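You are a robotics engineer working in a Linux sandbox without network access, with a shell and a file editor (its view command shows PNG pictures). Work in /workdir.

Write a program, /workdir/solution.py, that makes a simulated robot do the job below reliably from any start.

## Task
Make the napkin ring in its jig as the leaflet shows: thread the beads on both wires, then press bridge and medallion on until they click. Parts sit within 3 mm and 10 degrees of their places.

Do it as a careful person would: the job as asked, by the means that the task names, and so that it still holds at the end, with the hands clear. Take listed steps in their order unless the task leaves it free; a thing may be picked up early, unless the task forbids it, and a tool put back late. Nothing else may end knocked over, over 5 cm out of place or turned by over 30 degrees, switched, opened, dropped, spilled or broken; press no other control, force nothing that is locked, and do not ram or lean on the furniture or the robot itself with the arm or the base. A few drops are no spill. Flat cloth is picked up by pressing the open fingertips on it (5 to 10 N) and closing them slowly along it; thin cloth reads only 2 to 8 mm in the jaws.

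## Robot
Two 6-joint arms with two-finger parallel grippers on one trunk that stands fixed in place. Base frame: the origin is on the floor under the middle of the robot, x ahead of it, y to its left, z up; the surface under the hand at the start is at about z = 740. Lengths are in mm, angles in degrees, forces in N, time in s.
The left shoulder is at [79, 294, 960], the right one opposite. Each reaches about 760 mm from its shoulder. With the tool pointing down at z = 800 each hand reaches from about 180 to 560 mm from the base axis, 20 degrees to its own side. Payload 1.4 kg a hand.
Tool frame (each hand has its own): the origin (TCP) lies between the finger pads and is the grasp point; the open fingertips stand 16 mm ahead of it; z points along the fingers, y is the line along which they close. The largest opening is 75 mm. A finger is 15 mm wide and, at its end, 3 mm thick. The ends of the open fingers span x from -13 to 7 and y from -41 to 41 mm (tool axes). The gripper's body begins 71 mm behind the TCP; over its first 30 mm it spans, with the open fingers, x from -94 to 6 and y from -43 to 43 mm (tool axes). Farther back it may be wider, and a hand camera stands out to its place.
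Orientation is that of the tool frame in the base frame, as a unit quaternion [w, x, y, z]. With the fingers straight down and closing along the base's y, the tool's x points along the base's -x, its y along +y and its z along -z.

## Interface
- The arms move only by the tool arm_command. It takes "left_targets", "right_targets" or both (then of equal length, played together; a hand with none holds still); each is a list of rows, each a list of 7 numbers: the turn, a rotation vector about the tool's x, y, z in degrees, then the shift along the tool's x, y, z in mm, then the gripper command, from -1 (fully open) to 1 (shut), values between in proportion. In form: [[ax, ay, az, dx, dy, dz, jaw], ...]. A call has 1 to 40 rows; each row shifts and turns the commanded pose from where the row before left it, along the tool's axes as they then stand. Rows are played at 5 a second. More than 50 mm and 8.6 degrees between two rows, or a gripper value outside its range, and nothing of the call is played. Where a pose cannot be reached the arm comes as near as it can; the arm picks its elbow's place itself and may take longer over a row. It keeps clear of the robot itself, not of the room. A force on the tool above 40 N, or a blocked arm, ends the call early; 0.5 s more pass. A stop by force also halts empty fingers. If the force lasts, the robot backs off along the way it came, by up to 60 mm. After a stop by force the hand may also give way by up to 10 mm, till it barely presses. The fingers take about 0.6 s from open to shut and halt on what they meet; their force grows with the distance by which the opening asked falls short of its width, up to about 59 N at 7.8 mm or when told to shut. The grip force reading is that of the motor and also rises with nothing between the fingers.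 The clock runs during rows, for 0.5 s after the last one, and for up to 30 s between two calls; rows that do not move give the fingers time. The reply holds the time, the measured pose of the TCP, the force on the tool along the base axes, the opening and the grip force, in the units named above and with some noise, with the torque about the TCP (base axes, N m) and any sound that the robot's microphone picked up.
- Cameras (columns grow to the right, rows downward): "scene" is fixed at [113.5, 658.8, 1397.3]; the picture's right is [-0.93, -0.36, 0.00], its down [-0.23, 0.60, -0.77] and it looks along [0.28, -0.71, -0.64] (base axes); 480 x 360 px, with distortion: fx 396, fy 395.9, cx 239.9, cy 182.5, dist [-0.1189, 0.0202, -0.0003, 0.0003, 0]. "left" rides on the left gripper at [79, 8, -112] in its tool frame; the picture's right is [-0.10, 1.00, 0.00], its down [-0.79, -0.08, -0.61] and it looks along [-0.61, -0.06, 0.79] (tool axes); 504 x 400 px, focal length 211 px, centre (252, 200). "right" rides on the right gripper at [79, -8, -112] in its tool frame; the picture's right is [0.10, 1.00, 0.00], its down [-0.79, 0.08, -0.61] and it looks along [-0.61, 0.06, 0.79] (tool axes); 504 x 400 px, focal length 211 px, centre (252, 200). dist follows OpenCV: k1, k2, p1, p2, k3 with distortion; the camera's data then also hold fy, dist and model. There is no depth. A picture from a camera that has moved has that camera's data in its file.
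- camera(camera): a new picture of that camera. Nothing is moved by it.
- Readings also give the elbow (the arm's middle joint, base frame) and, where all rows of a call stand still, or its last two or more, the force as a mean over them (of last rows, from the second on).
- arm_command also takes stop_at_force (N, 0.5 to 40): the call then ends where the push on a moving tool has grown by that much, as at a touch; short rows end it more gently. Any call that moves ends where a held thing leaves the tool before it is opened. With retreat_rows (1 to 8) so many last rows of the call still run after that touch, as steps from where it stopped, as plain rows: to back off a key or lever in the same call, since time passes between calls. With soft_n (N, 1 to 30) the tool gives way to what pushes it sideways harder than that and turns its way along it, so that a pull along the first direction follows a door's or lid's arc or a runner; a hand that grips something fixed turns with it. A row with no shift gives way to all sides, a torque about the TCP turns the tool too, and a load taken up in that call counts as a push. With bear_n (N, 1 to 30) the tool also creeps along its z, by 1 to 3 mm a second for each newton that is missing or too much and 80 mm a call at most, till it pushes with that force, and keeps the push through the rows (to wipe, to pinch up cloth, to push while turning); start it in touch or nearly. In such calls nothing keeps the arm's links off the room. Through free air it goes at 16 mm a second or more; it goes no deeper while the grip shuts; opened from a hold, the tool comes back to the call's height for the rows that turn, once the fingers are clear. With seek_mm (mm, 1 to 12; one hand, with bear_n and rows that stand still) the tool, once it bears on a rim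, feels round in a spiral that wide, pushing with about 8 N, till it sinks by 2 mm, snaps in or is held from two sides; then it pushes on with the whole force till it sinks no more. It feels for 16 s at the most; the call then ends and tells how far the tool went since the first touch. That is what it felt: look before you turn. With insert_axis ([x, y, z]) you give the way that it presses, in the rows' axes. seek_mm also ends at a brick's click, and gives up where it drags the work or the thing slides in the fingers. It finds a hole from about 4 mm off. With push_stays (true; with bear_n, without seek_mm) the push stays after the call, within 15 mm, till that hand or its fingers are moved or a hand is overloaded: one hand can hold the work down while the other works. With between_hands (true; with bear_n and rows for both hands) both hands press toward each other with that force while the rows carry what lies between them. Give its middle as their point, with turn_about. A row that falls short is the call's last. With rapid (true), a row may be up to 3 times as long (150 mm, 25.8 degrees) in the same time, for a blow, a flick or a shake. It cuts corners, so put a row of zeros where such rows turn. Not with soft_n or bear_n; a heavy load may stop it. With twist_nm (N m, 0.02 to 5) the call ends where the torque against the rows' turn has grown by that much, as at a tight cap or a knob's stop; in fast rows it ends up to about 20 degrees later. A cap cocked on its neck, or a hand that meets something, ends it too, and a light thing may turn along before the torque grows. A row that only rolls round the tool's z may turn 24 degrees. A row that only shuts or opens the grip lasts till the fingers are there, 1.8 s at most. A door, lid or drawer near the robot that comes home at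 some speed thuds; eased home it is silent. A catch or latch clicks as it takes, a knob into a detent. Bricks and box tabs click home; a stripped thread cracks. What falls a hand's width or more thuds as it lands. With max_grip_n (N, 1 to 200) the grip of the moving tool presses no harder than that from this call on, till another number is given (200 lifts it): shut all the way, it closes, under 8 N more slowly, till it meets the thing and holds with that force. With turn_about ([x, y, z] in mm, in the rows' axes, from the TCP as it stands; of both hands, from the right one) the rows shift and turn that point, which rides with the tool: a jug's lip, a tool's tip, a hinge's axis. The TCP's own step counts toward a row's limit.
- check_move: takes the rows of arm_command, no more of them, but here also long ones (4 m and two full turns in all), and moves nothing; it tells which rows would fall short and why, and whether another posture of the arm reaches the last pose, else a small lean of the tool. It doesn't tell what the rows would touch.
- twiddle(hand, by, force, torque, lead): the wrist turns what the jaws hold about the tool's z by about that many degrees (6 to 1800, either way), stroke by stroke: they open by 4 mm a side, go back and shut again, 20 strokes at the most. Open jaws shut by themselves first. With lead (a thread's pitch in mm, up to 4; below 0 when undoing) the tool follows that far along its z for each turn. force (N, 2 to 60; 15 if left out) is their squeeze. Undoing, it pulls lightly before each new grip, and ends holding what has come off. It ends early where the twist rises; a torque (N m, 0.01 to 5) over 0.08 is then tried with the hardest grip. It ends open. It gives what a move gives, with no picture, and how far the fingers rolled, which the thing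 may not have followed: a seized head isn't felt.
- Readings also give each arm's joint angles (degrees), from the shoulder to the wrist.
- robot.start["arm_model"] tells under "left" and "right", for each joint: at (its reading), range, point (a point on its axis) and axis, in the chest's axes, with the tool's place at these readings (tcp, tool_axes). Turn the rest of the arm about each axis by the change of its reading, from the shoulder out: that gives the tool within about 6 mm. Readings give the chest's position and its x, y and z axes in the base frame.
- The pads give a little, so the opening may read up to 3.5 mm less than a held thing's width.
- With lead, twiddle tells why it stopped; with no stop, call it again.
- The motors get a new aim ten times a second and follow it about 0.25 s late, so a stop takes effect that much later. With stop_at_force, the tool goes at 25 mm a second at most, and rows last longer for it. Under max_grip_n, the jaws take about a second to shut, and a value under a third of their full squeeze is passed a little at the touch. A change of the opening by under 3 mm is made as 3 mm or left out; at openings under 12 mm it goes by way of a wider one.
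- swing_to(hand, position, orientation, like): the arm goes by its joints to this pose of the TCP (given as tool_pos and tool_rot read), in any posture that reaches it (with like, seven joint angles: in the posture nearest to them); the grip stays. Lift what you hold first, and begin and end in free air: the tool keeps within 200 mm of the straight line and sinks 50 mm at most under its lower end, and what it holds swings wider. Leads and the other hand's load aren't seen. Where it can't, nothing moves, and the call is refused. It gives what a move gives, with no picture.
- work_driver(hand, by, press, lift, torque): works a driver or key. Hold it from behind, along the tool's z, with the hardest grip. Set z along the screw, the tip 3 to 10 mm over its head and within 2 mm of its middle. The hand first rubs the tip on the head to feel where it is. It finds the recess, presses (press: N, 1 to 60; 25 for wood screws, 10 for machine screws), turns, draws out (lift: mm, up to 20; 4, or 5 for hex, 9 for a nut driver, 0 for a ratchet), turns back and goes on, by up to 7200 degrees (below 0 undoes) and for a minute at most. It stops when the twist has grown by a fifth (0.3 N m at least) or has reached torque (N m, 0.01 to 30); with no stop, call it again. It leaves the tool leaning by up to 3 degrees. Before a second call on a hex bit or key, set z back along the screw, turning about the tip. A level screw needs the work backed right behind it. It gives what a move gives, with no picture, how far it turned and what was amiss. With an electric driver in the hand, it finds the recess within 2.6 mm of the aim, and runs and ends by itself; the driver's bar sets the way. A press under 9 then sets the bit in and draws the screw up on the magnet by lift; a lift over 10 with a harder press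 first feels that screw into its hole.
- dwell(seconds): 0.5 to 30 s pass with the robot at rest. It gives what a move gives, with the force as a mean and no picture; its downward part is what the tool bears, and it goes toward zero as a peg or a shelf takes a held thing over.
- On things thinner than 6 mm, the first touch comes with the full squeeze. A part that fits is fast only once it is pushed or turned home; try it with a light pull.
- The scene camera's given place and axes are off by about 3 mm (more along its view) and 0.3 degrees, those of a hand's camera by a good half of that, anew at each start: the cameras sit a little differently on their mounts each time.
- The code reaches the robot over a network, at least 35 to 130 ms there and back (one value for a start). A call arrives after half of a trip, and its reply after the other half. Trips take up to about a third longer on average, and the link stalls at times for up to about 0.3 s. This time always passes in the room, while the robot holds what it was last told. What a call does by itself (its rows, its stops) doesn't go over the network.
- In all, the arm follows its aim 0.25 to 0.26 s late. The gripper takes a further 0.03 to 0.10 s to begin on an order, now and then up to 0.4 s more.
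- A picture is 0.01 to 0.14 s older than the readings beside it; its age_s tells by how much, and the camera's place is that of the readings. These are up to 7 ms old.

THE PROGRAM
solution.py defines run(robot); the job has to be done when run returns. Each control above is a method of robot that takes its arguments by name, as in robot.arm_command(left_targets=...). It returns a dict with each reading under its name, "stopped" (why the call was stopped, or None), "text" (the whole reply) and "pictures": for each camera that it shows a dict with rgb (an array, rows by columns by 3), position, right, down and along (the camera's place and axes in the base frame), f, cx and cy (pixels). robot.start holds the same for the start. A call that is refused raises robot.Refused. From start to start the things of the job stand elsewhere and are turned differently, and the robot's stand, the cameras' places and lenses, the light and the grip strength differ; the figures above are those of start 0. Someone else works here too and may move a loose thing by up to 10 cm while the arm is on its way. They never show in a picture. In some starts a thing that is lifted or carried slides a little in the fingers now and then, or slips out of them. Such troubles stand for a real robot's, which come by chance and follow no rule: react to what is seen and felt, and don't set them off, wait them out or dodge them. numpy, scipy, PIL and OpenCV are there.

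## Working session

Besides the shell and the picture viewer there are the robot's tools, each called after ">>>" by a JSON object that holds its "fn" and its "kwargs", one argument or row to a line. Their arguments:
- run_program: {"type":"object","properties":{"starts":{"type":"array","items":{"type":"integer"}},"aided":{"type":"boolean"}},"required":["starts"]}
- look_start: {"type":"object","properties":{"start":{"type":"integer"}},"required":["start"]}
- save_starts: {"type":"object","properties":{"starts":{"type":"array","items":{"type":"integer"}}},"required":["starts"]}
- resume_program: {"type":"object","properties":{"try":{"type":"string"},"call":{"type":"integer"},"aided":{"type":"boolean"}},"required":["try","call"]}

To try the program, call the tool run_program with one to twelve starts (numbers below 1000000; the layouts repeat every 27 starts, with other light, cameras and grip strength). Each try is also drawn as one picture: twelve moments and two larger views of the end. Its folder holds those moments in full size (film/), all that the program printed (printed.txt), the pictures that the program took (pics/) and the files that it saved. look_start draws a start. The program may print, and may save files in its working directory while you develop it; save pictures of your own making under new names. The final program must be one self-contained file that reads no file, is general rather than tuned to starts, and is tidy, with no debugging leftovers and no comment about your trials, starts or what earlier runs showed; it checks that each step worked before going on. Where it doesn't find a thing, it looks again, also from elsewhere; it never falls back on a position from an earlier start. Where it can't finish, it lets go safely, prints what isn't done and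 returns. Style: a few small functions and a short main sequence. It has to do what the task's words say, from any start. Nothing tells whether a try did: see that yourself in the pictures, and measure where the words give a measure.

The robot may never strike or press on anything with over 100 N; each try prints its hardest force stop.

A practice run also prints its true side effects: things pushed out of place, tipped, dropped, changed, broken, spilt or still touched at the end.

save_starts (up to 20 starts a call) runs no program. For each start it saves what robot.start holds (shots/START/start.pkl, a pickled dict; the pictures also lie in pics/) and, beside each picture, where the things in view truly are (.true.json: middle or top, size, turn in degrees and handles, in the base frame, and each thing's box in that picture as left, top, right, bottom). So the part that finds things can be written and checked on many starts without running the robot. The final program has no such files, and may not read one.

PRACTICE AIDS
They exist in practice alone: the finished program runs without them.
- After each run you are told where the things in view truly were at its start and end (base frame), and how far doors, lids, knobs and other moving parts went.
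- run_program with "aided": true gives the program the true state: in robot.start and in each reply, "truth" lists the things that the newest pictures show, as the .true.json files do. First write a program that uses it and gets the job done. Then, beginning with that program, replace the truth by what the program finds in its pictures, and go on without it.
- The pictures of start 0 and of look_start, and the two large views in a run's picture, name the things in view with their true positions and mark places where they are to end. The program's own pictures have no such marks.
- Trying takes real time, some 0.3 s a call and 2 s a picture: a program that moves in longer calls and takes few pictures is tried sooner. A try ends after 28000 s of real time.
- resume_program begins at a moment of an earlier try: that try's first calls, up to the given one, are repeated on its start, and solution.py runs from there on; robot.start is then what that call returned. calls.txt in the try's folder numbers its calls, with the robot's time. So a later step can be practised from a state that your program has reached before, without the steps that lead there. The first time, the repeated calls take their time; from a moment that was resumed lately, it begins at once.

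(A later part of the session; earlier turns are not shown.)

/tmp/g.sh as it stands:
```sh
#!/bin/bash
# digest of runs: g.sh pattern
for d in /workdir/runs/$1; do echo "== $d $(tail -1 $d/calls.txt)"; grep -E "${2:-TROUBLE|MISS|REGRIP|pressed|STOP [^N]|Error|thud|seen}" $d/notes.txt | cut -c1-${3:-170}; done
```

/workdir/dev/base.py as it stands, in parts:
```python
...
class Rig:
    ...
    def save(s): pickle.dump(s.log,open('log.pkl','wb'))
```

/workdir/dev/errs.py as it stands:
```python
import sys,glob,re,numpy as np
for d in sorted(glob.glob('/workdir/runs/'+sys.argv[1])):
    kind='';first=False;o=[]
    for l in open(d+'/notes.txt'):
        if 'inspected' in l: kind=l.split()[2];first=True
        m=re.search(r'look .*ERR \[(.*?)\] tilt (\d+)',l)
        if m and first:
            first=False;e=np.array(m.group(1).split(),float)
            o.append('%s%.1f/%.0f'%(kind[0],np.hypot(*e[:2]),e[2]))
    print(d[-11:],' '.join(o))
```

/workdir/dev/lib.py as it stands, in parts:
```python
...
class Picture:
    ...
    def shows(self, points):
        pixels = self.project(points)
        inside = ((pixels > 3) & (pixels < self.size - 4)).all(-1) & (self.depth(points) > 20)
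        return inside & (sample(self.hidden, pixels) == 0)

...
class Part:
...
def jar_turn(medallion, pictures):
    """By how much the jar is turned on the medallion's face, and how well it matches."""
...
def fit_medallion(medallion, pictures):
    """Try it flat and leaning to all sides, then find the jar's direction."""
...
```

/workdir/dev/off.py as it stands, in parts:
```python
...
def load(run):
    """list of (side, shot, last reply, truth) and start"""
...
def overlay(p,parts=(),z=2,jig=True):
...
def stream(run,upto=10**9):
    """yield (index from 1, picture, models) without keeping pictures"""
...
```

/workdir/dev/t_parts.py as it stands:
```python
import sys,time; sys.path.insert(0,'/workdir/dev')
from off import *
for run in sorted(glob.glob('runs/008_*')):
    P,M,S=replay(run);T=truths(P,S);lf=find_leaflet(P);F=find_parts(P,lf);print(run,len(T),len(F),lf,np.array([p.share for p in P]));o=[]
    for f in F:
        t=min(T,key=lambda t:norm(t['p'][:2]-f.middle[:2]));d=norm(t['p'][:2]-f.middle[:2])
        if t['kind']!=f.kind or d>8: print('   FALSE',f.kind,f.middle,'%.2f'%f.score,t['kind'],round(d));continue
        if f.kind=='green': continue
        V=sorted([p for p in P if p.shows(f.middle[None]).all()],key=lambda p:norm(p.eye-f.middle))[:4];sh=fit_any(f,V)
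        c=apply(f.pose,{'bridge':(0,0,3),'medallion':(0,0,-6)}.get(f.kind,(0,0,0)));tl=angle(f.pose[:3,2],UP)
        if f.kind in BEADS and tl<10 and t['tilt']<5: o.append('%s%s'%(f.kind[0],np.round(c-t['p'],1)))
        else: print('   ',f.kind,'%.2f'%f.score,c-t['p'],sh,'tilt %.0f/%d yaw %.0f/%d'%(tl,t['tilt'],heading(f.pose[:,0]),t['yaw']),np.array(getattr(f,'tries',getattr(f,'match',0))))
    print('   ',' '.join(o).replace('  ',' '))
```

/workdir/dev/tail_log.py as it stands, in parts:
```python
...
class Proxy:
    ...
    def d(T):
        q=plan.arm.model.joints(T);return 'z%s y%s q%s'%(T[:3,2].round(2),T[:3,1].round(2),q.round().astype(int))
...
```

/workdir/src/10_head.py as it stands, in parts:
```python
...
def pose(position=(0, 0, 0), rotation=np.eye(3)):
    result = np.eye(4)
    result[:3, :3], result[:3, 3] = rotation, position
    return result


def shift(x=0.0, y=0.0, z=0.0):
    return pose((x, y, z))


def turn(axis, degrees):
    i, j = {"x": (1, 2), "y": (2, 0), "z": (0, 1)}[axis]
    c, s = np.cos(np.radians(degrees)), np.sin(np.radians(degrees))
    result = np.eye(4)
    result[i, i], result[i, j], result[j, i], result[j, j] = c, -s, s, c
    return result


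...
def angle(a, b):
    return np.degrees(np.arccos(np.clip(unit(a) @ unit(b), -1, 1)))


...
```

```bash
cd /workdir; /tmp/g.sh '024*' 'TROUBLE|MISS|STOP [^N]|Error|thud' 100 | grep -v ==; python dev/errs.py '024*'; grep "BUILT gold" runs/024_start648/notes.txt; python - <<'P'
import pickle
L=pickle.load(open('runs/024_start648/log.pkl','rb'))
print([[t['centre'] for t in d['truth'] if 'gold' in t['name']] for n,k,d in L if n=='camera'][-4:])
P
awk '/STATE built9/{f=1} f' runs/024_start705/notes.txt | grep -v steer | grep -E "parts|TROU|insp|plan|pregr" | cut -c1-200; grep -m1 parts runs/024_start705/notes.txt | cut -c1-100; cd dev; python t_parts.py 2>&1 | grep -E "^runs|medall|Kill|Error" | cut -c1-120 | tail -24
```

```text
[68/88] MISS 0 0
[122/154] MISS 0 0
[35/49] MISS 0 0
[368/474] TROUBLE no medallion was found
[407/546] TROUBLE no medallion was found
24_start552 w0.2/-1 w1.3/-0 b1.1/-1 b1.4/-0 w1.7/-1 w1.0/-1 g0.7/-0 g0.9/-0 b0.6/-2 m0.3/-0
24_start589 w0.9/-0 w0.1/-1 b0.5/-1 b0.6/-1 w0.6/0 w2.7/1 g2.5/0 g0.6/-0 b1.6/-1 m0.7/-0
24_start618 w0.6/-0 w1.5/0 b0.4/-0 b1.5/-0 w0.3/-0 w0.7/-0 g1.3/-1 g0.1/-1 b1.1/-0 m1.0/-0
24_start646 w0.6/-1 w0.2/-0 b0.5/0 b1.1/1 w0.9/-1 w0.8/-0 g0.3/0 g0.9/-1 b0.1/-1 m0.2/-1
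24_start648 w0.6/-0 w0.7/-0 b0.4/0 b0.8/-1 w0.4/-0 w0.8/0 g0.6/0 g0.4/-0 b0.8/-1 m0.2/-1
24_start677 w0.4/1 w0.6/-1 b0.5/-0 b1.2/-0 w1.4/0 w1.2/-1 g0.6/-1 g1.1/-0 b0.8/-1 m1.0/-1
24_start705 w2.6/-1 w0.9/-1 b0.5/-1 b0.4/0 w1.9/1 w0.8/-1 g0.9/-0 g0.4/-0 b0.7/-1 m0.6/-0
24_start733 w0.8/-1 w0.5/-1 b0.5/0 b0.6/-1 w0.8/-1 w0.9/-0 g0.1/-1 g1.2/-1 b0.7/-2 m0.0/-0
[238/306] BUILT gold ERR [0.  0.  0.5] tilt 0 yaw 128
[263/337] BUILT gold ERR [0.  0.  0.5] tilt 0 yaw 77
[[[476.0, 80.0, 805.0], [476.0, 20.0, 805.0]], [[476.0, 80.0, 806.0], [476.0, 21.0, 806.0]], [[475.0, 80.0, 805.0], [475.0, 20.0, 805.0]], [[475.0, 80.0, 805.0], [475.0, 20.0, 805.0]]]
[353/447] parts [('medallion', array([  93., -189.,   19.])), ('green', array([ 48., 174.,  17.])), ('green', array([-48., 126.,  17.]))] [  0.07 194.34]
[365/469] parts [('medallion', array([  93., -189.,   19.])), ('green', array([-48., 126.,  17.])), ('green', array([ 48., 174.,  17.]))] [  0.07 194.49]
[368/474] TROUBLE no medallion was found
[380/497] parts [('medallion', array([  93., -189.,   19.])), ('green', array([-48., 126.,  17.])), ('green', array([ 48., 174.,  17.]))] [  0.07 194.26]
[392/519] parts [('medallion', array([  93., -189.,   19.])), ('green', array([-48., 126.,  17.])), ('green', array([ 48., 174.,  17.])), ('gold', array([-70., 187.,  16.]))] [  0.07 194.3 ]
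[404/541] parts [('medallion', array([  93., -189.,   19.])), ('green', array([-48., 126.,  17.])), ('green', array([ 48., 174.,  17.]))] [  0.07 194.34]
[407/546] TROUBLE no medallion was found
[419/569] parts [('medallion', array([  93., -189.,   19.])), ('green', array([-48., 126.,  17.])), ('green', array([ 49., 175.,  17.]))] [  0.07 194.34]
[422/574] inspected medallion [  93.29 -189.51   19.25] [0.55 0.01 0.84] ERR [ 1.   0.4 -0.8] tilt 34 yaw -56
[422/574] plan 2.6 right w56.0 pad[-2.8  0.   9.5] pick z[ 0.17  0.36 -0.92] y[-0.41  0.87  0.26] q[ 18  65  53  41 -18  -2] | put [ 0.  0. 94.] z[ 0.73 -0.13 -0.68] y[0.17 0.98 0.  ] q[54 54 62 34 40
[424/577] pregrasp 0.84 [-0.06  0.18 -0.04] ERR [ 1.   0.6 -0.8] tilt 34 yaw -56
[11/19] parts [('medallion', array([  93., -189.,   19.])), ('bridge', array([-154.,  -29.,    6.]))
runs/008_start1 12 12 [ -0.23 211.25] [0.95 0.98 0.9  0.93 0.97 1.   0.94 0.93]
    medallion 0.88 [-0.3   0.02  0.11] [1. 1. 1. 1.] tilt 0/0 yaw -78/-167 0
runs/008_start10 12 12 [  0.03 173.84] [0.92 0.94 0.82 0.86 0.95 0.98 0.89 0.89]
    medallion 0.85 [ 0.93 -0.09 -0.98] [0.88 1.   0.88 0.9 ] tilt 5/7 yaw -76/-166 0
runs/008_start12 12 12 [ -0.15 185.04] [1.   1.   0.95 0.96 0.97 0.98 0.93 0.86]
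    medallion 0.91 [-0.25 -0.58 -0.24] [1. 1. 1. 1.] tilt 0/0 yaw 20/-70 0
runs/008_start13 12 12 [ -0.15 195.65] [0.98 0.99 0.9  0.95 0.95 1.   0.93 0.95]
    medallion 0.83 [-0.32  0.22 -0.24] [1. 1. 1.] tilt 0/0 yaw -6/-96 0
runs/008_start2 12 12 [  0.05 215.47] [0.99 1.   0.91 0.96 0.98 1.   0.96 0.94]
    medallion 0.81 [-0.34  0.04 -0.29] [1. 1. 1.] tilt 0/0 yaw -165/104 0
runs/008_start22 12 12 [ -0.07 180.03] [0.98 1.   0.97 0.96 0.94 0.99 0.8  0.95]
    medallion 0.87 [-0.04 -0.33  0.17] [1. 1. 1. 1.] tilt 0/0 yaw -154/116 0
runs/008_start25 12 12 [ -0.07 191.68] [1.   1.   0.88 0.99 0.99 1.   0.97 0.93]
    medallion 0.81 [ 0.24 -0.45 -0.38] [0.92 1.   1.   1.  ] tilt 0/0 yaw 5/-85 0
runs/008_start26 12 12 [ -0.15 207.09] [0.98 0.98 0.95 0.95 0.97 0.95 0.9  0.93]
    medallion 0.88 [-0.41 -0.37 -0.4 ] [0.96 1.   0.92 1.  ] tilt 0/0 yaw 46/-44 0
runs/008_start3 12 12 [  0.07 195.65] [0.94 1.   0.92 0.92 0.96 0.99 0.91 0.94]
    medallion 0.54 [ 0.84  0.71 -1.26] [0.94 1.   1.   1.  ] tilt 33/34 yaw 43/-56 0
```

```bash
cd /workdir; grep -E "pregrasp|grasp |  look|MISS" runs/024_start589/notes.txt | awk -F'[[/]' '$2>=140 && $2<=205' | cut -c1-110 | head -12; grep -E "plan|pregrasp|grasp |  look|MISS" runs/024_start705/notes.txt | head -7 | cut -c1-150; cat > dev/t21.py <<'E'
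import sys,time; sys.path.insert(0,'/workdir/dev')
from off import *
V={k:p for k,p in stream('runs/024_start705',152) if k in(105,106,151,152)}
pickle.dump(V,open('dev/v705.pkl','wb'))
ims=[]
for ks in((105,106),(151,152)):
    f=Part('medallion',shift(93,-189,19)@turn('y',33));vs=[V[k] for k in ks]
    print([angle(f.pose[:3,2],p.eye-f.middle) for p in vs],[p.shows(f.middle) for p in vs],[p.share for p in vs])
    sh=fit_medallion(f,vs);print(sh,f.middle,f.pose[:3,2],jar_turn(f,vs))
    ims.append(np.hstack([overlay(p,[f],1,False) for p in vs]))
Image.fromarray(np.vstack(ims)).save('v/a.png')
E
python dev/t21.py
```

```text
[144/181] pregrasp 1.0 [ 0.01 -0.12 -0.06] ERR [ 0.   0.1 -0.4] tilt 0 yaw 92
[149/187] grasp [-1.77  0.6   0.89] 15.8 [-1.9, -0.1, 0.7]
[151/190]   look 0.91 [-1.54 30.64 99.47] ERR [-0.5 -0.4  0.5] tilt 0 yaw 72 [([475.0, -100.0, 785.0], -90.0, 
[184/237] pregrasp 0.6 [-0.54  0.04 -0.76] ERR [-0.8  0.  -1. ] tilt 0 yaw 120
[189/243] grasp [-0.79  0.22 -0.59] 14.8 [0.2, 0.5, 0.4]
[191/246]   look 0.84 [ -2.37 -29.74  94.78] ERR [-1.4  2.3  0.8] tilt 0 yaw 108 [([475.0, -100.0, 785.0], -90
[13/23] plan 0.5 left w17.0 pad[ 1.   0.  11.2] pick z[ 0.28 -0.1  -0.95] y[0.34 0.94 0.  ] q[-21  59  67  34  -1  -1] | put [ 0. 30. 86.] z[ 0.28 -0.
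[15/26] pregrasp 1.0 [-0.15  0.11 -0.08] ERR [-0.8  0.5 -0.4] tilt 0 yaw -48
[20/32] grasp [-0.83 -0.73 -0.21] 15.5 [5.0, -0.7, 3.2]
[22/35]   look 0.95 [ 0.69 32.3  97.3 ] ERR [-2.3  1.3 -0.7] tilt 0 yaw -33 [([475.0, 100.0, 785.0], -90.0, 0)]
[35/49]   look 0.94 [ 1.67 28.58 84.8 ] ERR [-2.3  1.6 -1.2] tilt 9 yaw -44 [([475.0, 100.0, 785.0], -90.0, 0)]
[35/49] MISS 0 0
[36/51]   look 0.95 [-0.27 30.37 94.48] ERR [-3.3  1.4 -1.5] tilt 12 yaw -44 [([475.0, 100.0, 785.0], -90.0, 0)]
[np.float64(75.77888591597957), np.float64(57.538341298476205)] [np.True_, np.True_] [np.float64(0.84), np.float64(0.8149606299212598)]
[0.87 0.71] [  93.49 -189.47   19.07] [0.56 0.02 0.83] (0, np.float64(0.6725552815216855))
[np.float64(74.80781803999902), np.float64(58.76588116360966)] [np.True_, np.True_] [np.float64(0.8333333333333334), np.float64(0.7327935222672065)]
[0. 0.] [  91.95 -190.07   19.51] [ 0.52 -0.01  0.86] (0, np.float64(0.3522922510350958))
```

View /workdir/v/a.png

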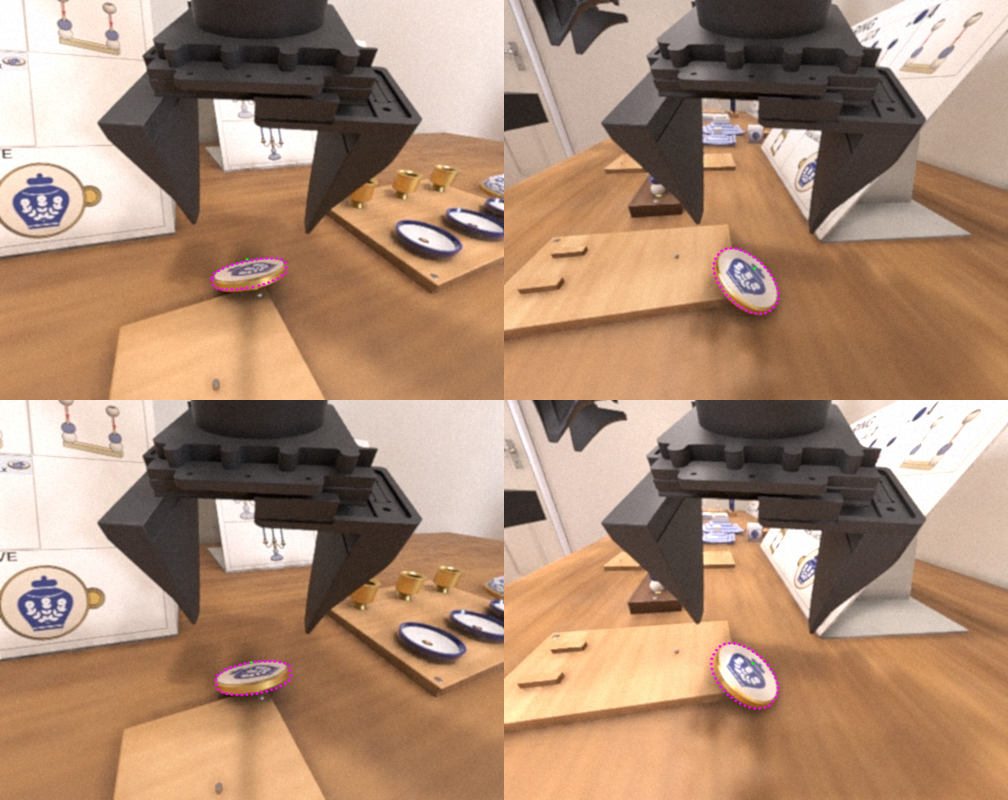

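```bash
cd /workdir && wc -l src/*.py && cat dev/mk.sh && cat src/70_bench.py
```

```text
  110 src/10_head.py
   31 src/20_kin.py
   51 src/25_hand.py
  168 src/30_picture.py
  190 src/35_parts.py
   89 src/36_find.py
   84 src/40_model.py
  119 src/50_arm.py
  135 src/60_plan.py
  127 src/70_bench.py
  142 src/80_job.py
  105 src/85_steps.py
   96 src/90_main.py
 1447 total
#!/bin/bash
# usage: dev/mk.sh [dev main file]   (no argument: final program; "log": final main with logging)
cd /workdir
python - "$@" <<'P'
import sys,glob
t='\n\n'.join(open(f).read().strip('\n')+'\n' for f in sorted(glob.glob('src/*.py')))
open('dev/lib.py','w').write(t)
if len(sys.argv)==1:
    t=''.join(l for l in t.splitlines(True) if not l.strip().startswith(('note(','save_state(')) and not l.rstrip().endswith('# dev'))
else:
    t+=open('dev/tail_log.py').read()
    for f in sys.argv[1:]:
        if f!='log': t+='\n'+open(f).read()
open('solution.py','w').write(t)
P
# ---------------------------------------------------------------- the bench

SURVEY = [((-130, 90, 160), -10, -5), ((-20, 30, 150), -75, 10), ((50, 110, 150), -10, 25)]  # for the left arm


class Bench:
    """Both arms, the loose parts as last seen and the ring as far as it is built."""

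    def __init__(self, robot):
        latest = dict(robot.start, clicked=False)
        self.arms = [Arm(robot, side, latest) for side in ARM_FOOT]
        self.parts, self.built = [], []
        self.held = self.taken_at = self.set_down = None
        self.attempt = 0
        self.leaflet = np.array([0.0, 170.0])

    def ring_pieces(self):
        wires = [lathe([(2, WIRE_FOOT), (2, WIRE_TOP)], 8) + (0, y, 0) for y in WIRE_Y]
        frame = corners(-4.5, 4.5, -37, 37, JIG[4], WIRE_FOOT)
        return wires + [frame] + [piece for part in self.built for piece in part.placed_pieces()]

    def ground(self, without=None, ring=True):
        loose = [piece for part in self.parts if part is not without for piece in part.placed_pieces()]
        return Ground(loose + (self.ring_pieces() if ring else []), self.leaflet)

    def look(self):
        picture = self.arm.look()
        for piece in self.ring_pieces():
            picture.hide(piece)
        return picture

    def look_from(self, tool):
        self.travel(tool)
        if self.arm.asked_opening < FULL_OPENING:
            self.arm.grip(FULL_OPENING)
        return self.look()

    def use(self, arm):
        if arm is not self.arm:
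            self.park()
            self.arm = arm

    def park(self):
        arm = self.arm
        reading = shift(240, 30 * arm.sign, -10) @ pointing(0, 0)
        self.travel(arm.model.tool(solve_joints(reading)))

    def park_both(self):
        for self.arm in self.arms:
            self.park()

    def travel(self, goal):
        """Go by the joints, lifted over whatever stands in the way, and straight down at the end."""
        arm, ground = self.arm, self.ground(self.held)
        start, end = arm.joints, arm.model.joints(goal)
        count = max(int(abs(end - start).sum() / 14), len(straight(arm.tool, goal, 35, 7)))
        tools = np.array([arm.model.tool(joints) for joints in np.linspace(start, end, count + 1)])
        points = np.r_[finger_points(int(arm.asked_opening or arm.read("opening")), -72, 16, 9), arm.body]
        if self.held:
            points = np.r_[points, apply(self.held.pose, np.concatenate(self.held.pieces)[::3])]
        spots = points @ tools[:, :3, :3].transpose(0, 2, 1) + tools[:, None, :3, 3]
        lifts = np.maximum(np.maximum(18 - ground.room(spots, 25), 50 - spots[..., 2].min(1)), 0)
        steps = np.arange(count + 1)
        lifts = (lifts - 12 * np.maximum(abs(steps - steps[:, None]) - 1, 0)).max(1)
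        tools[:, 2, 3] += lifts
        path = straight(arm.tool, tools[0], 25) + [tools[0]] * int(lifts[0] > 15) + list(tools[1:])
        path += [tools[-1]] * int(lifts[-1] > 15) + straight(tools[-1], goal, 20)
        if not arm.follow(arm.model.joints(np.array(path))):
            raise Trouble(f"the {arm.side} arm was stopped on its way")
        if norm(arm.tool[:3, 3] - goal[:3, 3]) > 4:
            arm.line(goal, stop_at_force=15)
        if norm(arm.tool[:3, 3] - goal[:3, 3]) > 12:
            raise Trouble(f"the {arm.side} arm did not get to its place")

    def survey(self):
        """Look at the bench with both hands and list the loose parts."""
        pictures = []
        for arm in sorted(self.arms, key=lambda arm: arm is not self.arm):
            self.use(arm)
            pictures.append(self.find_jig())
            for (x, y, z), yaw, pitch in SURVEY:
                tools = np.array([shift(x, y * arm.sign, z) @ pointing(yaw * arm.sign, more) for more in range(pitch, 55, 5)])
                pictures += [self.look_from(tool) for tool in tools[strain(arm, tools) < 3][:1]]
        self.leaflet = find_leaflet(pictures)
        self.parts = find_parts(pictures, self.leaflet)
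        note('parts', [(p.kind, p.middle.round()) for p in self.parts], self.leaflet)

    def find_jig(self):
        arm = self.arm
        for x, y, yaw, pitch in [(370, 240, 20, 15), (330, 180, 0, 10), (400, 330, 35, 20)]:
            reading = shift(x, -y * arm.sign, -20) @ pointing(-yaw * arm.sign, pitch)
            picture = self.look_from(arm.model.tool(solve_joints(reading)))
            if picture.placed:
                return picture
        raise Trouble("the jig was not found")

    def view(self, target, yaws):
        """Pictures of a place from about those directions, counted from the arm's own."""
        arm, ground, pictures = self.arm, self.ground(), []
        ahead = heading(target - arm.model.true_foot()[:3, 3])
        for wish in yaws:
            ways = list(itertools.product((55, 75, 95, 115), range(-100, 101, 10), range(-10, 50, 5)))
            tools = np.array([shift(*target) @ shift(z=z) @ pointing(ahead + yaw, pitch) for z, yaw, pitch in ways])
            wishes = [z / 60 + abs(yaw - wish) / 15 + abs(pitch - 10) / 25 for z, yaw, pitch in ways]
            cost, best = ground.best(arm, shift(z=-15) @ tools, strain(arm, tools) + wishes, np.inf, FULL_OPENING)
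            if np.isfinite(cost):
                pictures.append(self.look_from(tools[best]))
        return pictures

    def inspect(self, kind):
        """A part of that kind, fitted to close views; after mishaps another one is taken."""
        for again in range(3):
            if again:
                self.survey()
            parts = [part for part in self.parts if part.kind == kind]
            if parts:
                part = parts[0] if parts[0] is self.set_down else parts[self.attempt // 2 % len(parts)]
                self.use(min(self.arms, key=lambda arm: norm(arm.model.true_foot()[:2, 3] - part.middle[:2])
                             - 40 * (arm is self.arm)))
                views = self.view(part.middle, (-50, 50))
                if views and confirm(part, views):
                    if kind in BEADS and not is_upright(part):
                        views += self.view(part.middle, (100, 0, -100))
                        fit_any(part, views)
                    return part
        raise Trouble(f"no {name(kind)} was found")
```

```bash
cd /workdir && cat src/35_parts.py src/36_find.py
```

```text
# ---------------------------------------------------------------- the parts

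JAR = [(20.6, 0), (19, 2), (17.5, 2), (17, 7.5), (12, 7.5), (10.8, 8), (7.5, 13.5), (2.5, 16.5), (-2, 17),
       (-8, 15.5), (-14, 12), (-17.5, 9), (-20.5, 9)]  # half the jar on the medallion, lid toward +x
PEG_MIDDLE = 8.2
FACE_RADIUS, MEDALLION_HEIGHT = 27.2, 12.0


def lathe(profile, count=48):
    turns = np.arange(count) * 2 * np.pi / count
    return np.concatenate([np.c_[r * np.cos(turns), r * np.sin(turns), np.full(count, z)] for r, z in profile])


def shapes(kind):
    """Convex pieces of a part. Its z is up as it is built in; the medallion's origin is in its face."""
    if kind in BEADS:
        radius, half = BEADS[kind]
        return [lathe([(np.sqrt(radius ** 2 - z ** 2), z) for z in np.linspace(-half, half, 11)])]
    if kind == "bridge":
        sleeve = lathe([(5, -5), (6, -4), (6, 4), (5, 5)])
        bar = np.r_[corners(-25, 25, -6, 6, -4, 4), corners(-25, 25, -5, 5, -5, 5)]
        return [sleeve + (30, 0, 0), sleeve - (30, 0, 0), bar, lathe([(2, 5), (2, 11)], 12)]
    return [lathe([(28, 0), (28, -5)]), lathe([(7, -5), (7, -MEDALLION_HEIGHT)])]


class Part:
    def __init__(self, kind, place):
        self.kind, self.pose, self.pieces = kind, place, shapes(kind)

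    @property
    def middle(self):
        return self.pose[:3, 3]

    def placed_pieces(self):
        return [apply(self.pose, piece) for piece in self.pieces]

    def rest(self):
        """Lower or raise it onto the nearest level under its middle."""
        around = self.middle + lathe([(3, 0)], 8)
        drops = level_at(around[:, 0], around[:, 1]) - np.concatenate(self.placed_pieces())[:, 2].min()
        self.pose = shift(z=min(drops, key=abs)) @ self.pose


def outline(picture, pieces):
    """Points on the outline of convex pieces as the picture sees them, and its normals."""
    flats = [picture.project(piece).astype(np.float32) for piece in pieces]
    hulls = [cv2.convexHull(flat, returnPoints=False)[:, 0] for flat in flats]
    points, normals = [], []
    for k, (piece, flat, hull) in enumerate(zip(pieces, flats, hulls)):
        ring = np.r_[hull, hull[0]]
        run = np.r_[0, np.cumsum(norm(np.diff(flat[ring], axis=0), axis=1))]
        stops = np.linspace(0, run[-1], int(np.clip(run[-1] / 2.5, 8, 80)), endpoint=False)
        spots = np.column_stack([np.interp(stops, run, column) for column in piece[ring].T])
        pixels = picture.project(spots)
        across = unit(np.roll(pixels, -1, 0) - np.roll(pixels, 1, 0))[:, ::-1] * [1, -1]
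        free = [all(cv2.pointPolygonTest(flats[j][hulls[j]], tuple(map(float, pixel)), True) < -1
                    for j in range(len(pieces)) if j != k) for pixel in pixels + across]
        points.append(spots[free])
        normals.append(across[free])
    return np.concatenate(points), np.concatenate(normals)


def in_sight(picture, points):
    """Which points neither the hand, the ring, a board nor the jig hides."""
    way = points[:, None] + unit(picture.eye - points)[:, None] * np.arange(3, 30, 3)[:, None]
    return picture.shows(points) & (way[..., 2] + 1 > level_at(way[..., 0], way[..., 1])).all(1)


def match_outline(picture, part, reach):
    """The part's outline (in its own frame), the pixels found for it, the normals and their count."""
    face = part.kind == "medallion"
    points, across = outline(picture, [apply(part.pose, lathe([(FACE_RADIUS, 0)]))] if face else part.placed_pieces())
    seen = in_sight(picture, points)
    points, across = points[seen], across[seen]
    pixels = picture.project(points)
    strip = pixels[:, None] + across[:, None] * np.arange(-reach - 1.5, reach + 1.6, 0.5)[:, None]
    values = sample(np.minimum(picture.cool, 0.6) if face else picture.odd, strip)
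    place, strength = peaks(values[:, :-6] + values[:, 1:-5] - values[:, 5:-1] - values[:, 6:])
    good = strength > 0.25
    found = pixels + across * (0.5 * place - reach)[:, None]
    return apply(inv(part.pose), points[good]), found[good], across[good], len(points)


def fit_part(part, pictures, doubt, reaches=(6, 4, 2.5, 2)):
    """Move the part, within that doubt, till its outline matches; the share that does, per picture.

    Blur swells or shrinks an outline, so each picture has an unknown for that as well.
    """
    start, step = part.pose, np.zeros(6 + len(pictures))
    doubt = np.diag(np.square(doubt)) if np.ndim(doubt) == 1 else doubt
    prior = block_diag(inv(doubt), 4 * np.eye(len(pictures)))
    for reach in reaches:
        matches = [match_outline(picture, part, reach) for picture in pictures]
        swells = np.repeat(np.eye(len(pictures)), [len(match[0]) for match in matches], axis=0)
        for _ in range(3):
            terms = [picture.misses(apply(part.pose, points), found - across * swell, across, part.middle, max(reach, 5))
                     for picture, swell, (points, found, across, _) in zip(pictures, step[6:], matches)]
            miss, slopes, weights = (np.concatenate(column) for column in zip(*terms))
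            slopes = np.c_[slopes, swells]
            step = np.linalg.solve(prior + slopes.T * weights @ slopes, slopes.T * weights @ (miss + slopes @ step))
            part.pose = motion(step[:6], start[:3, 3]) @ start
    return np.array([np.sum(abs(term[0]) < 1) / max(match[3], 12) for term, match in zip(terms, matches)])


def hole_axis(bead, pictures):
    """The line through the bead whose ends look darkest against the rings round them."""
    tilts = [(0, 0)] + [(tilt, yaw) for tilt in range(8, 91, 8)
                        for yaw in np.linspace(0, 360, int(45 * np.sin(np.radians(tilt))), endpoint=False)]
    frames = np.array([(turn("z", yaw) @ turn("y", tilt))[:3, :3] for tilt, yaw in tilts])
    half = BEADS[bead.kind][1]
    marks = np.r_[lathe([(1.0, half - 0.5)], 6), lathe([(4.2, half)], 12)]
    scores = np.zeros(len(frames))
    for picture, end in itertools.product(pictures, (1, -1)):
        points = bead.middle + end * marks @ frames.transpose(0, 2, 1)
        facing = end * frames[:, :, 2] @ unit(picture.eye - bead.middle)
        tones = picture.at(picture.log.mean(2), points)
        darkness = np.percentile(tones[:, 6:], 25, axis=1) - tones[:, :6].mean(1)
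        scores += np.clip(darkness, -0.3, 0.8) * ramp(facing, 0.15, 0.5) * picture.shows(points).all(1)
    return frames[scores.argmax()]


def fit_bead(bead, pictures):
    for doubt in (4, 2):
        fit_part(bead, pictures, [doubt, doubt, 1.5, 0.01, 0.01, 0.01])
        bead.pose = pose(bead.middle, hole_axis(bead, pictures))
    if angle(bead.pose[:3, 2], UP) < 28:
        bead.pose = pose(bead.middle)
    bead.rest()
    return fit_part(bead, pictures, [2, 2, 0.3, 0.01, 0.01, 0.01], (3, 2))


def fit_bridge(bridge, pictures):
    """Try it on either side and upright; the peg tells which is right."""
    start, tries = pose(bridge.middle) @ turn("z", heading(bridge.pose[:, 0])), []
    for roll in (90, -90, 0):
        bridge.pose = start @ turn("x", roll)
        bridge.rest()
        shares = fit_part(bridge, pictures, [4, 4, 4, 1.5, 1.5, 5], (8, 6, 4, 2.5, 2))
        peg = apply(bridge.pose, [(0, 0, PEG_MIDDLE - 0.7), (0, 0, PEG_MIDDLE + 0.7)])
        votes = [0.0]
        for picture in pictures:
            bar = cv2.convexHull(picture.project(bridge.placed_pieces()[2]).astype(np.float32))
            if in_sight(picture, peg).all() and cv2.pointPolygonTest(bar, tuple(picture.project(peg[1])), True) < -1:
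                votes.append(min(picture.at(picture.odd, peg).mean(), 0.5) - 0.27)
        tries.append((sum(votes) / len(pictures) * 3 + shares.mean(), bridge.pose, shares))
    bridge.tries = [round(t[0], 2) for t in tries]  # dev
    bridge.pose = max(tries, key=lambda tried: tried[0])[1]
    if abs(bridge.pose[2, 0]) < 0.07:
        roll = 90 * round(np.degrees(np.arctan2(bridge.pose[2, 1], bridge.pose[2, 2])) / 90)
        bridge.pose = pose(bridge.middle) @ turn("z", heading(bridge.pose[:, 0])) @ turn("x", roll)
        bridge.rest()
    return fit_part(bridge, pictures, [2, 2, 0.1, 0.1, 0.1, 2], (3, 2))


def jar_turn(medallion, pictures):
    """By how much the jar is turned on the medallion's face, and how well it matches."""
    radii, turns = np.arange(9.0, 24.0), np.radians(np.arange(360))
    spots = np.dstack([np.outer(radii, np.cos(turns)), np.outer(radii, np.sin(turns)), np.zeros((len(radii), 360))])
    jar = np.float32(JAR + [(x, -y) for x, y in JAR[::-1]])
    pattern = np.array([[cv2.pointPolygonTest(jar, (x, y), True) for x, y, _ in ring] for ring in spots])
    pattern = np.clip(pattern, -1, 1) * (pattern < 3.5)
    points = apply(medallion.pose, spots)
    seen = np.array([picture.shows(points) for picture in pictures])
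    dark = np.sum([-picture.at(picture.red, points) for picture in pictures] * seen, 0) / np.maximum(seen.sum(0), 1)
    pattern, dark = (values - values.mean(1, keepdims=True) for values in (pattern, dark))
    scores = np.fft.irfft(np.fft.rfft(dark) * np.fft.rfft(pattern).conj()).sum(0) / (norm(dark) * norm(pattern) + 1e-9)
    return int(scores.argmax()), scores.max()


def fit_medallion(medallion, pictures):
    """Try it flat and leaning to all sides, then find the jar's direction."""
    start, tries = medallion.middle, []
    for tilt, yaw in [(0, 0)] + [(25, yaw) for yaw in range(0, 360, 60)]:
        medallion.pose = pose(start) @ turn("z", yaw) @ turn("y", tilt)
        shares = fit_part(medallion, pictures, [8, 8, 8, 15, 15, 15], (16, 12, 8, 5, 3, 2))
        turned, match = jar_turn(medallion, pictures)
        tries.append((shares.mean() + match, medallion.pose @ turn("z", turned), shares * (match > 0.4)))
        if shares.min() > 0.8 and match > 0.6:
            break
    _, medallion.pose, shares = max(tries, key=lambda tried: tried[0])
    if angle(medallion.pose[:3, 2], UP) < 4:
        medallion.pose = pose(medallion.middle) @ turn("z", heading(medallion.pose[:, 0]))
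        if medallion.middle[2] < level_at(*medallion.middle[:2]) + MEDALLION_HEIGHT + 2.5:
            medallion.rest()
        fit_part(medallion, pictures, [2, 2, 0.3, 0.01, 0.01, 0.01], (3, 2))
    return shares


def fit_any(part, pictures):
    return {"bridge": fit_bridge, "medallion": fit_medallion}.get(part.kind, fit_bead)(part, pictures)
# ---------------------------------------------------------------- finding the parts

CELL = 1.5
SEARCH = {  # how many places to try, the least score, the room that one takes
    "medallion": (4, 0.28, 33), "bridge": (3, 0.35, 11), "green": (2, 0.4, 14),
    "blue": (3, 0.45, 14), "gold": (3, 0.35, 13), "white": (5, 0.58, 14)}


def plan_view(pictures, plane, height):
    """For each colour, the share of the pictures in which it shows at that height over the plane."""
    points = plane + (0, 0, height)
    weights = np.array([picture.shows(points) * (norm(points - picture.eye, axis=2) + 100) ** -2.0 * 1e5
                        for picture in pictures])
    return {colour: (np.sum(weights * [picture.at(picture.like[colour], points) for picture in pictures], 0)
                     / (weights.sum(0) + 0.1)).astype(np.float32) for colour in BEADS}


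def contrast(image, length, width, gap, yaw=0.0):
    """The mean over a bar with round ends, less the mean over a band round it."""
    steps = np.arange(-int((length / 2 + gap + 5) / CELL), int((length / 2 + gap + 5) / CELL) + 1) * CELL
    spots = apply(turn("z", -yaw), grid(steps, steps))
    away = np.hypot(np.maximum(abs(spots[..., 0]) - (length - width) / 2, 0), spots[..., 1]) - width / 2
    inner, band = away < 0, (away > gap) & (away < gap + 5)
    return cv2.filter2D(image, -1, inner / inner.sum() - band / band.sum())


def score_maps(pictures, plane, level):
    """How much each place looks like each kind of part, and the yaw of a bridge there."""
    scores, yaws = {kind: np.zeros(level.shape) for kind in SEARCH}, np.zeros(level.shape)
    for height in np.unique(level):
        here, like = level == height, plan_view(pictures, plane, height + 7)
        for lift in (12, 19):
            face = plan_view(pictures, plane, height + lift)
            disc = contrast(face["white"] + face["blue"] + 0.7 * face["gold"], 44, 44, 13)
            scores["medallion"] = np.maximum(scores["medallion"], disc * here)
        for yaw in range(0, 180, 6):
            bar = contrast(like["gold"] + 0.4 * like["white"], 66, 7, 7, yaw)
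            better = here & (bar > scores["bridge"])
            scores["bridge"][better], yaws[better] = bar[better], yaw
        for colour in BEADS:
            scores[colour][here] = contrast(like[colour], 12, 12, 8)[here]
    return scores, yaws


def find_parts(pictures, leaflet, middle=(-10, 0), reach=(220, 290)):
    """The parts that the pictures show in that area, roughly placed, the clearest of a kind first."""
    plane = grid(*(np.arange(m - r, m + r, CELL) for m, r in zip(middle, reach)))
    x, y = plane[..., 0], plane[..., 1]
    level = level_at(x, y)
    scores, yaws = score_maps(pictures, plane, level)
    parts, free = [], (x > TABLE_FRONT) & (x < np.polyval(leaflet, y) - 12)
    for kind, (tries, least, radius) in SEARCH.items():
        for _ in range(tries):
            best = np.unravel_index((scores[kind] * free).argmax(), level.shape)
            if not free[best] or scores[kind][best] < least:
                break
            part = Part(kind, pose(plane[best] + (level[best] + 7) * UP) @ turn("z", yaws[best] * (kind == "bridge")))
            part.rest()
            part.score = scores[kind][best]  # dev
            if kind not in BEADS and not confirm(part, pictures):
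                scores[kind][norm(plane - plane[best], axis=2) < 25] = 0
                continue
            parts.append(part)
            spots = apply(turn("z", -heading(part.pose[:, 0])), plane - part.middle)
            away = np.hypot(np.maximum(abs(spots[..., 0]) - 30 * (kind == "bridge"), 0), spots[..., 1])
            free &= away > radius + 10 * (level != level[best])
            if kind not in BEADS:
                break
    return parts


def confirm(part, pictures):
    """Fit the part to the nearest pictures that show it; True if most of them agree."""
    views = sorted((picture for picture in pictures if picture.shows(part.middle)),
                   key=lambda picture: norm(picture.eye - part.middle))[:4]
    return len(views) > 0 and np.median(fit_any(part, views)) > 0.5


def find_leaflet(pictures):
    """The leaflet's foot as a line x = a y + b; it is the wide white thing behind the jig."""
    xs, ys = np.arange(110, 330, CELL), np.arange(-200, 240, CELL)
    white = cv2.blur(plan_view(pictures, grid(xs, ys), 0)["white"], (41, 3)) > 0.7
    white = cv2.morphologyEx(white.astype(np.uint8), cv2.MORPH_OPEN, np.ones((3, 61)))
    columns = np.flatnonzero(white.any(0))
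    if len(columns) < 60:
        return np.array([0.0, 170.0])
    foot, across = xs[white.argmax(0)[columns]], ys[columns]
    slope = np.median((foot[40:] - foot[:-40]) / (across[40:] - across[:-40]))
    return np.array([slope, np.median(foot - slope * across)])
```

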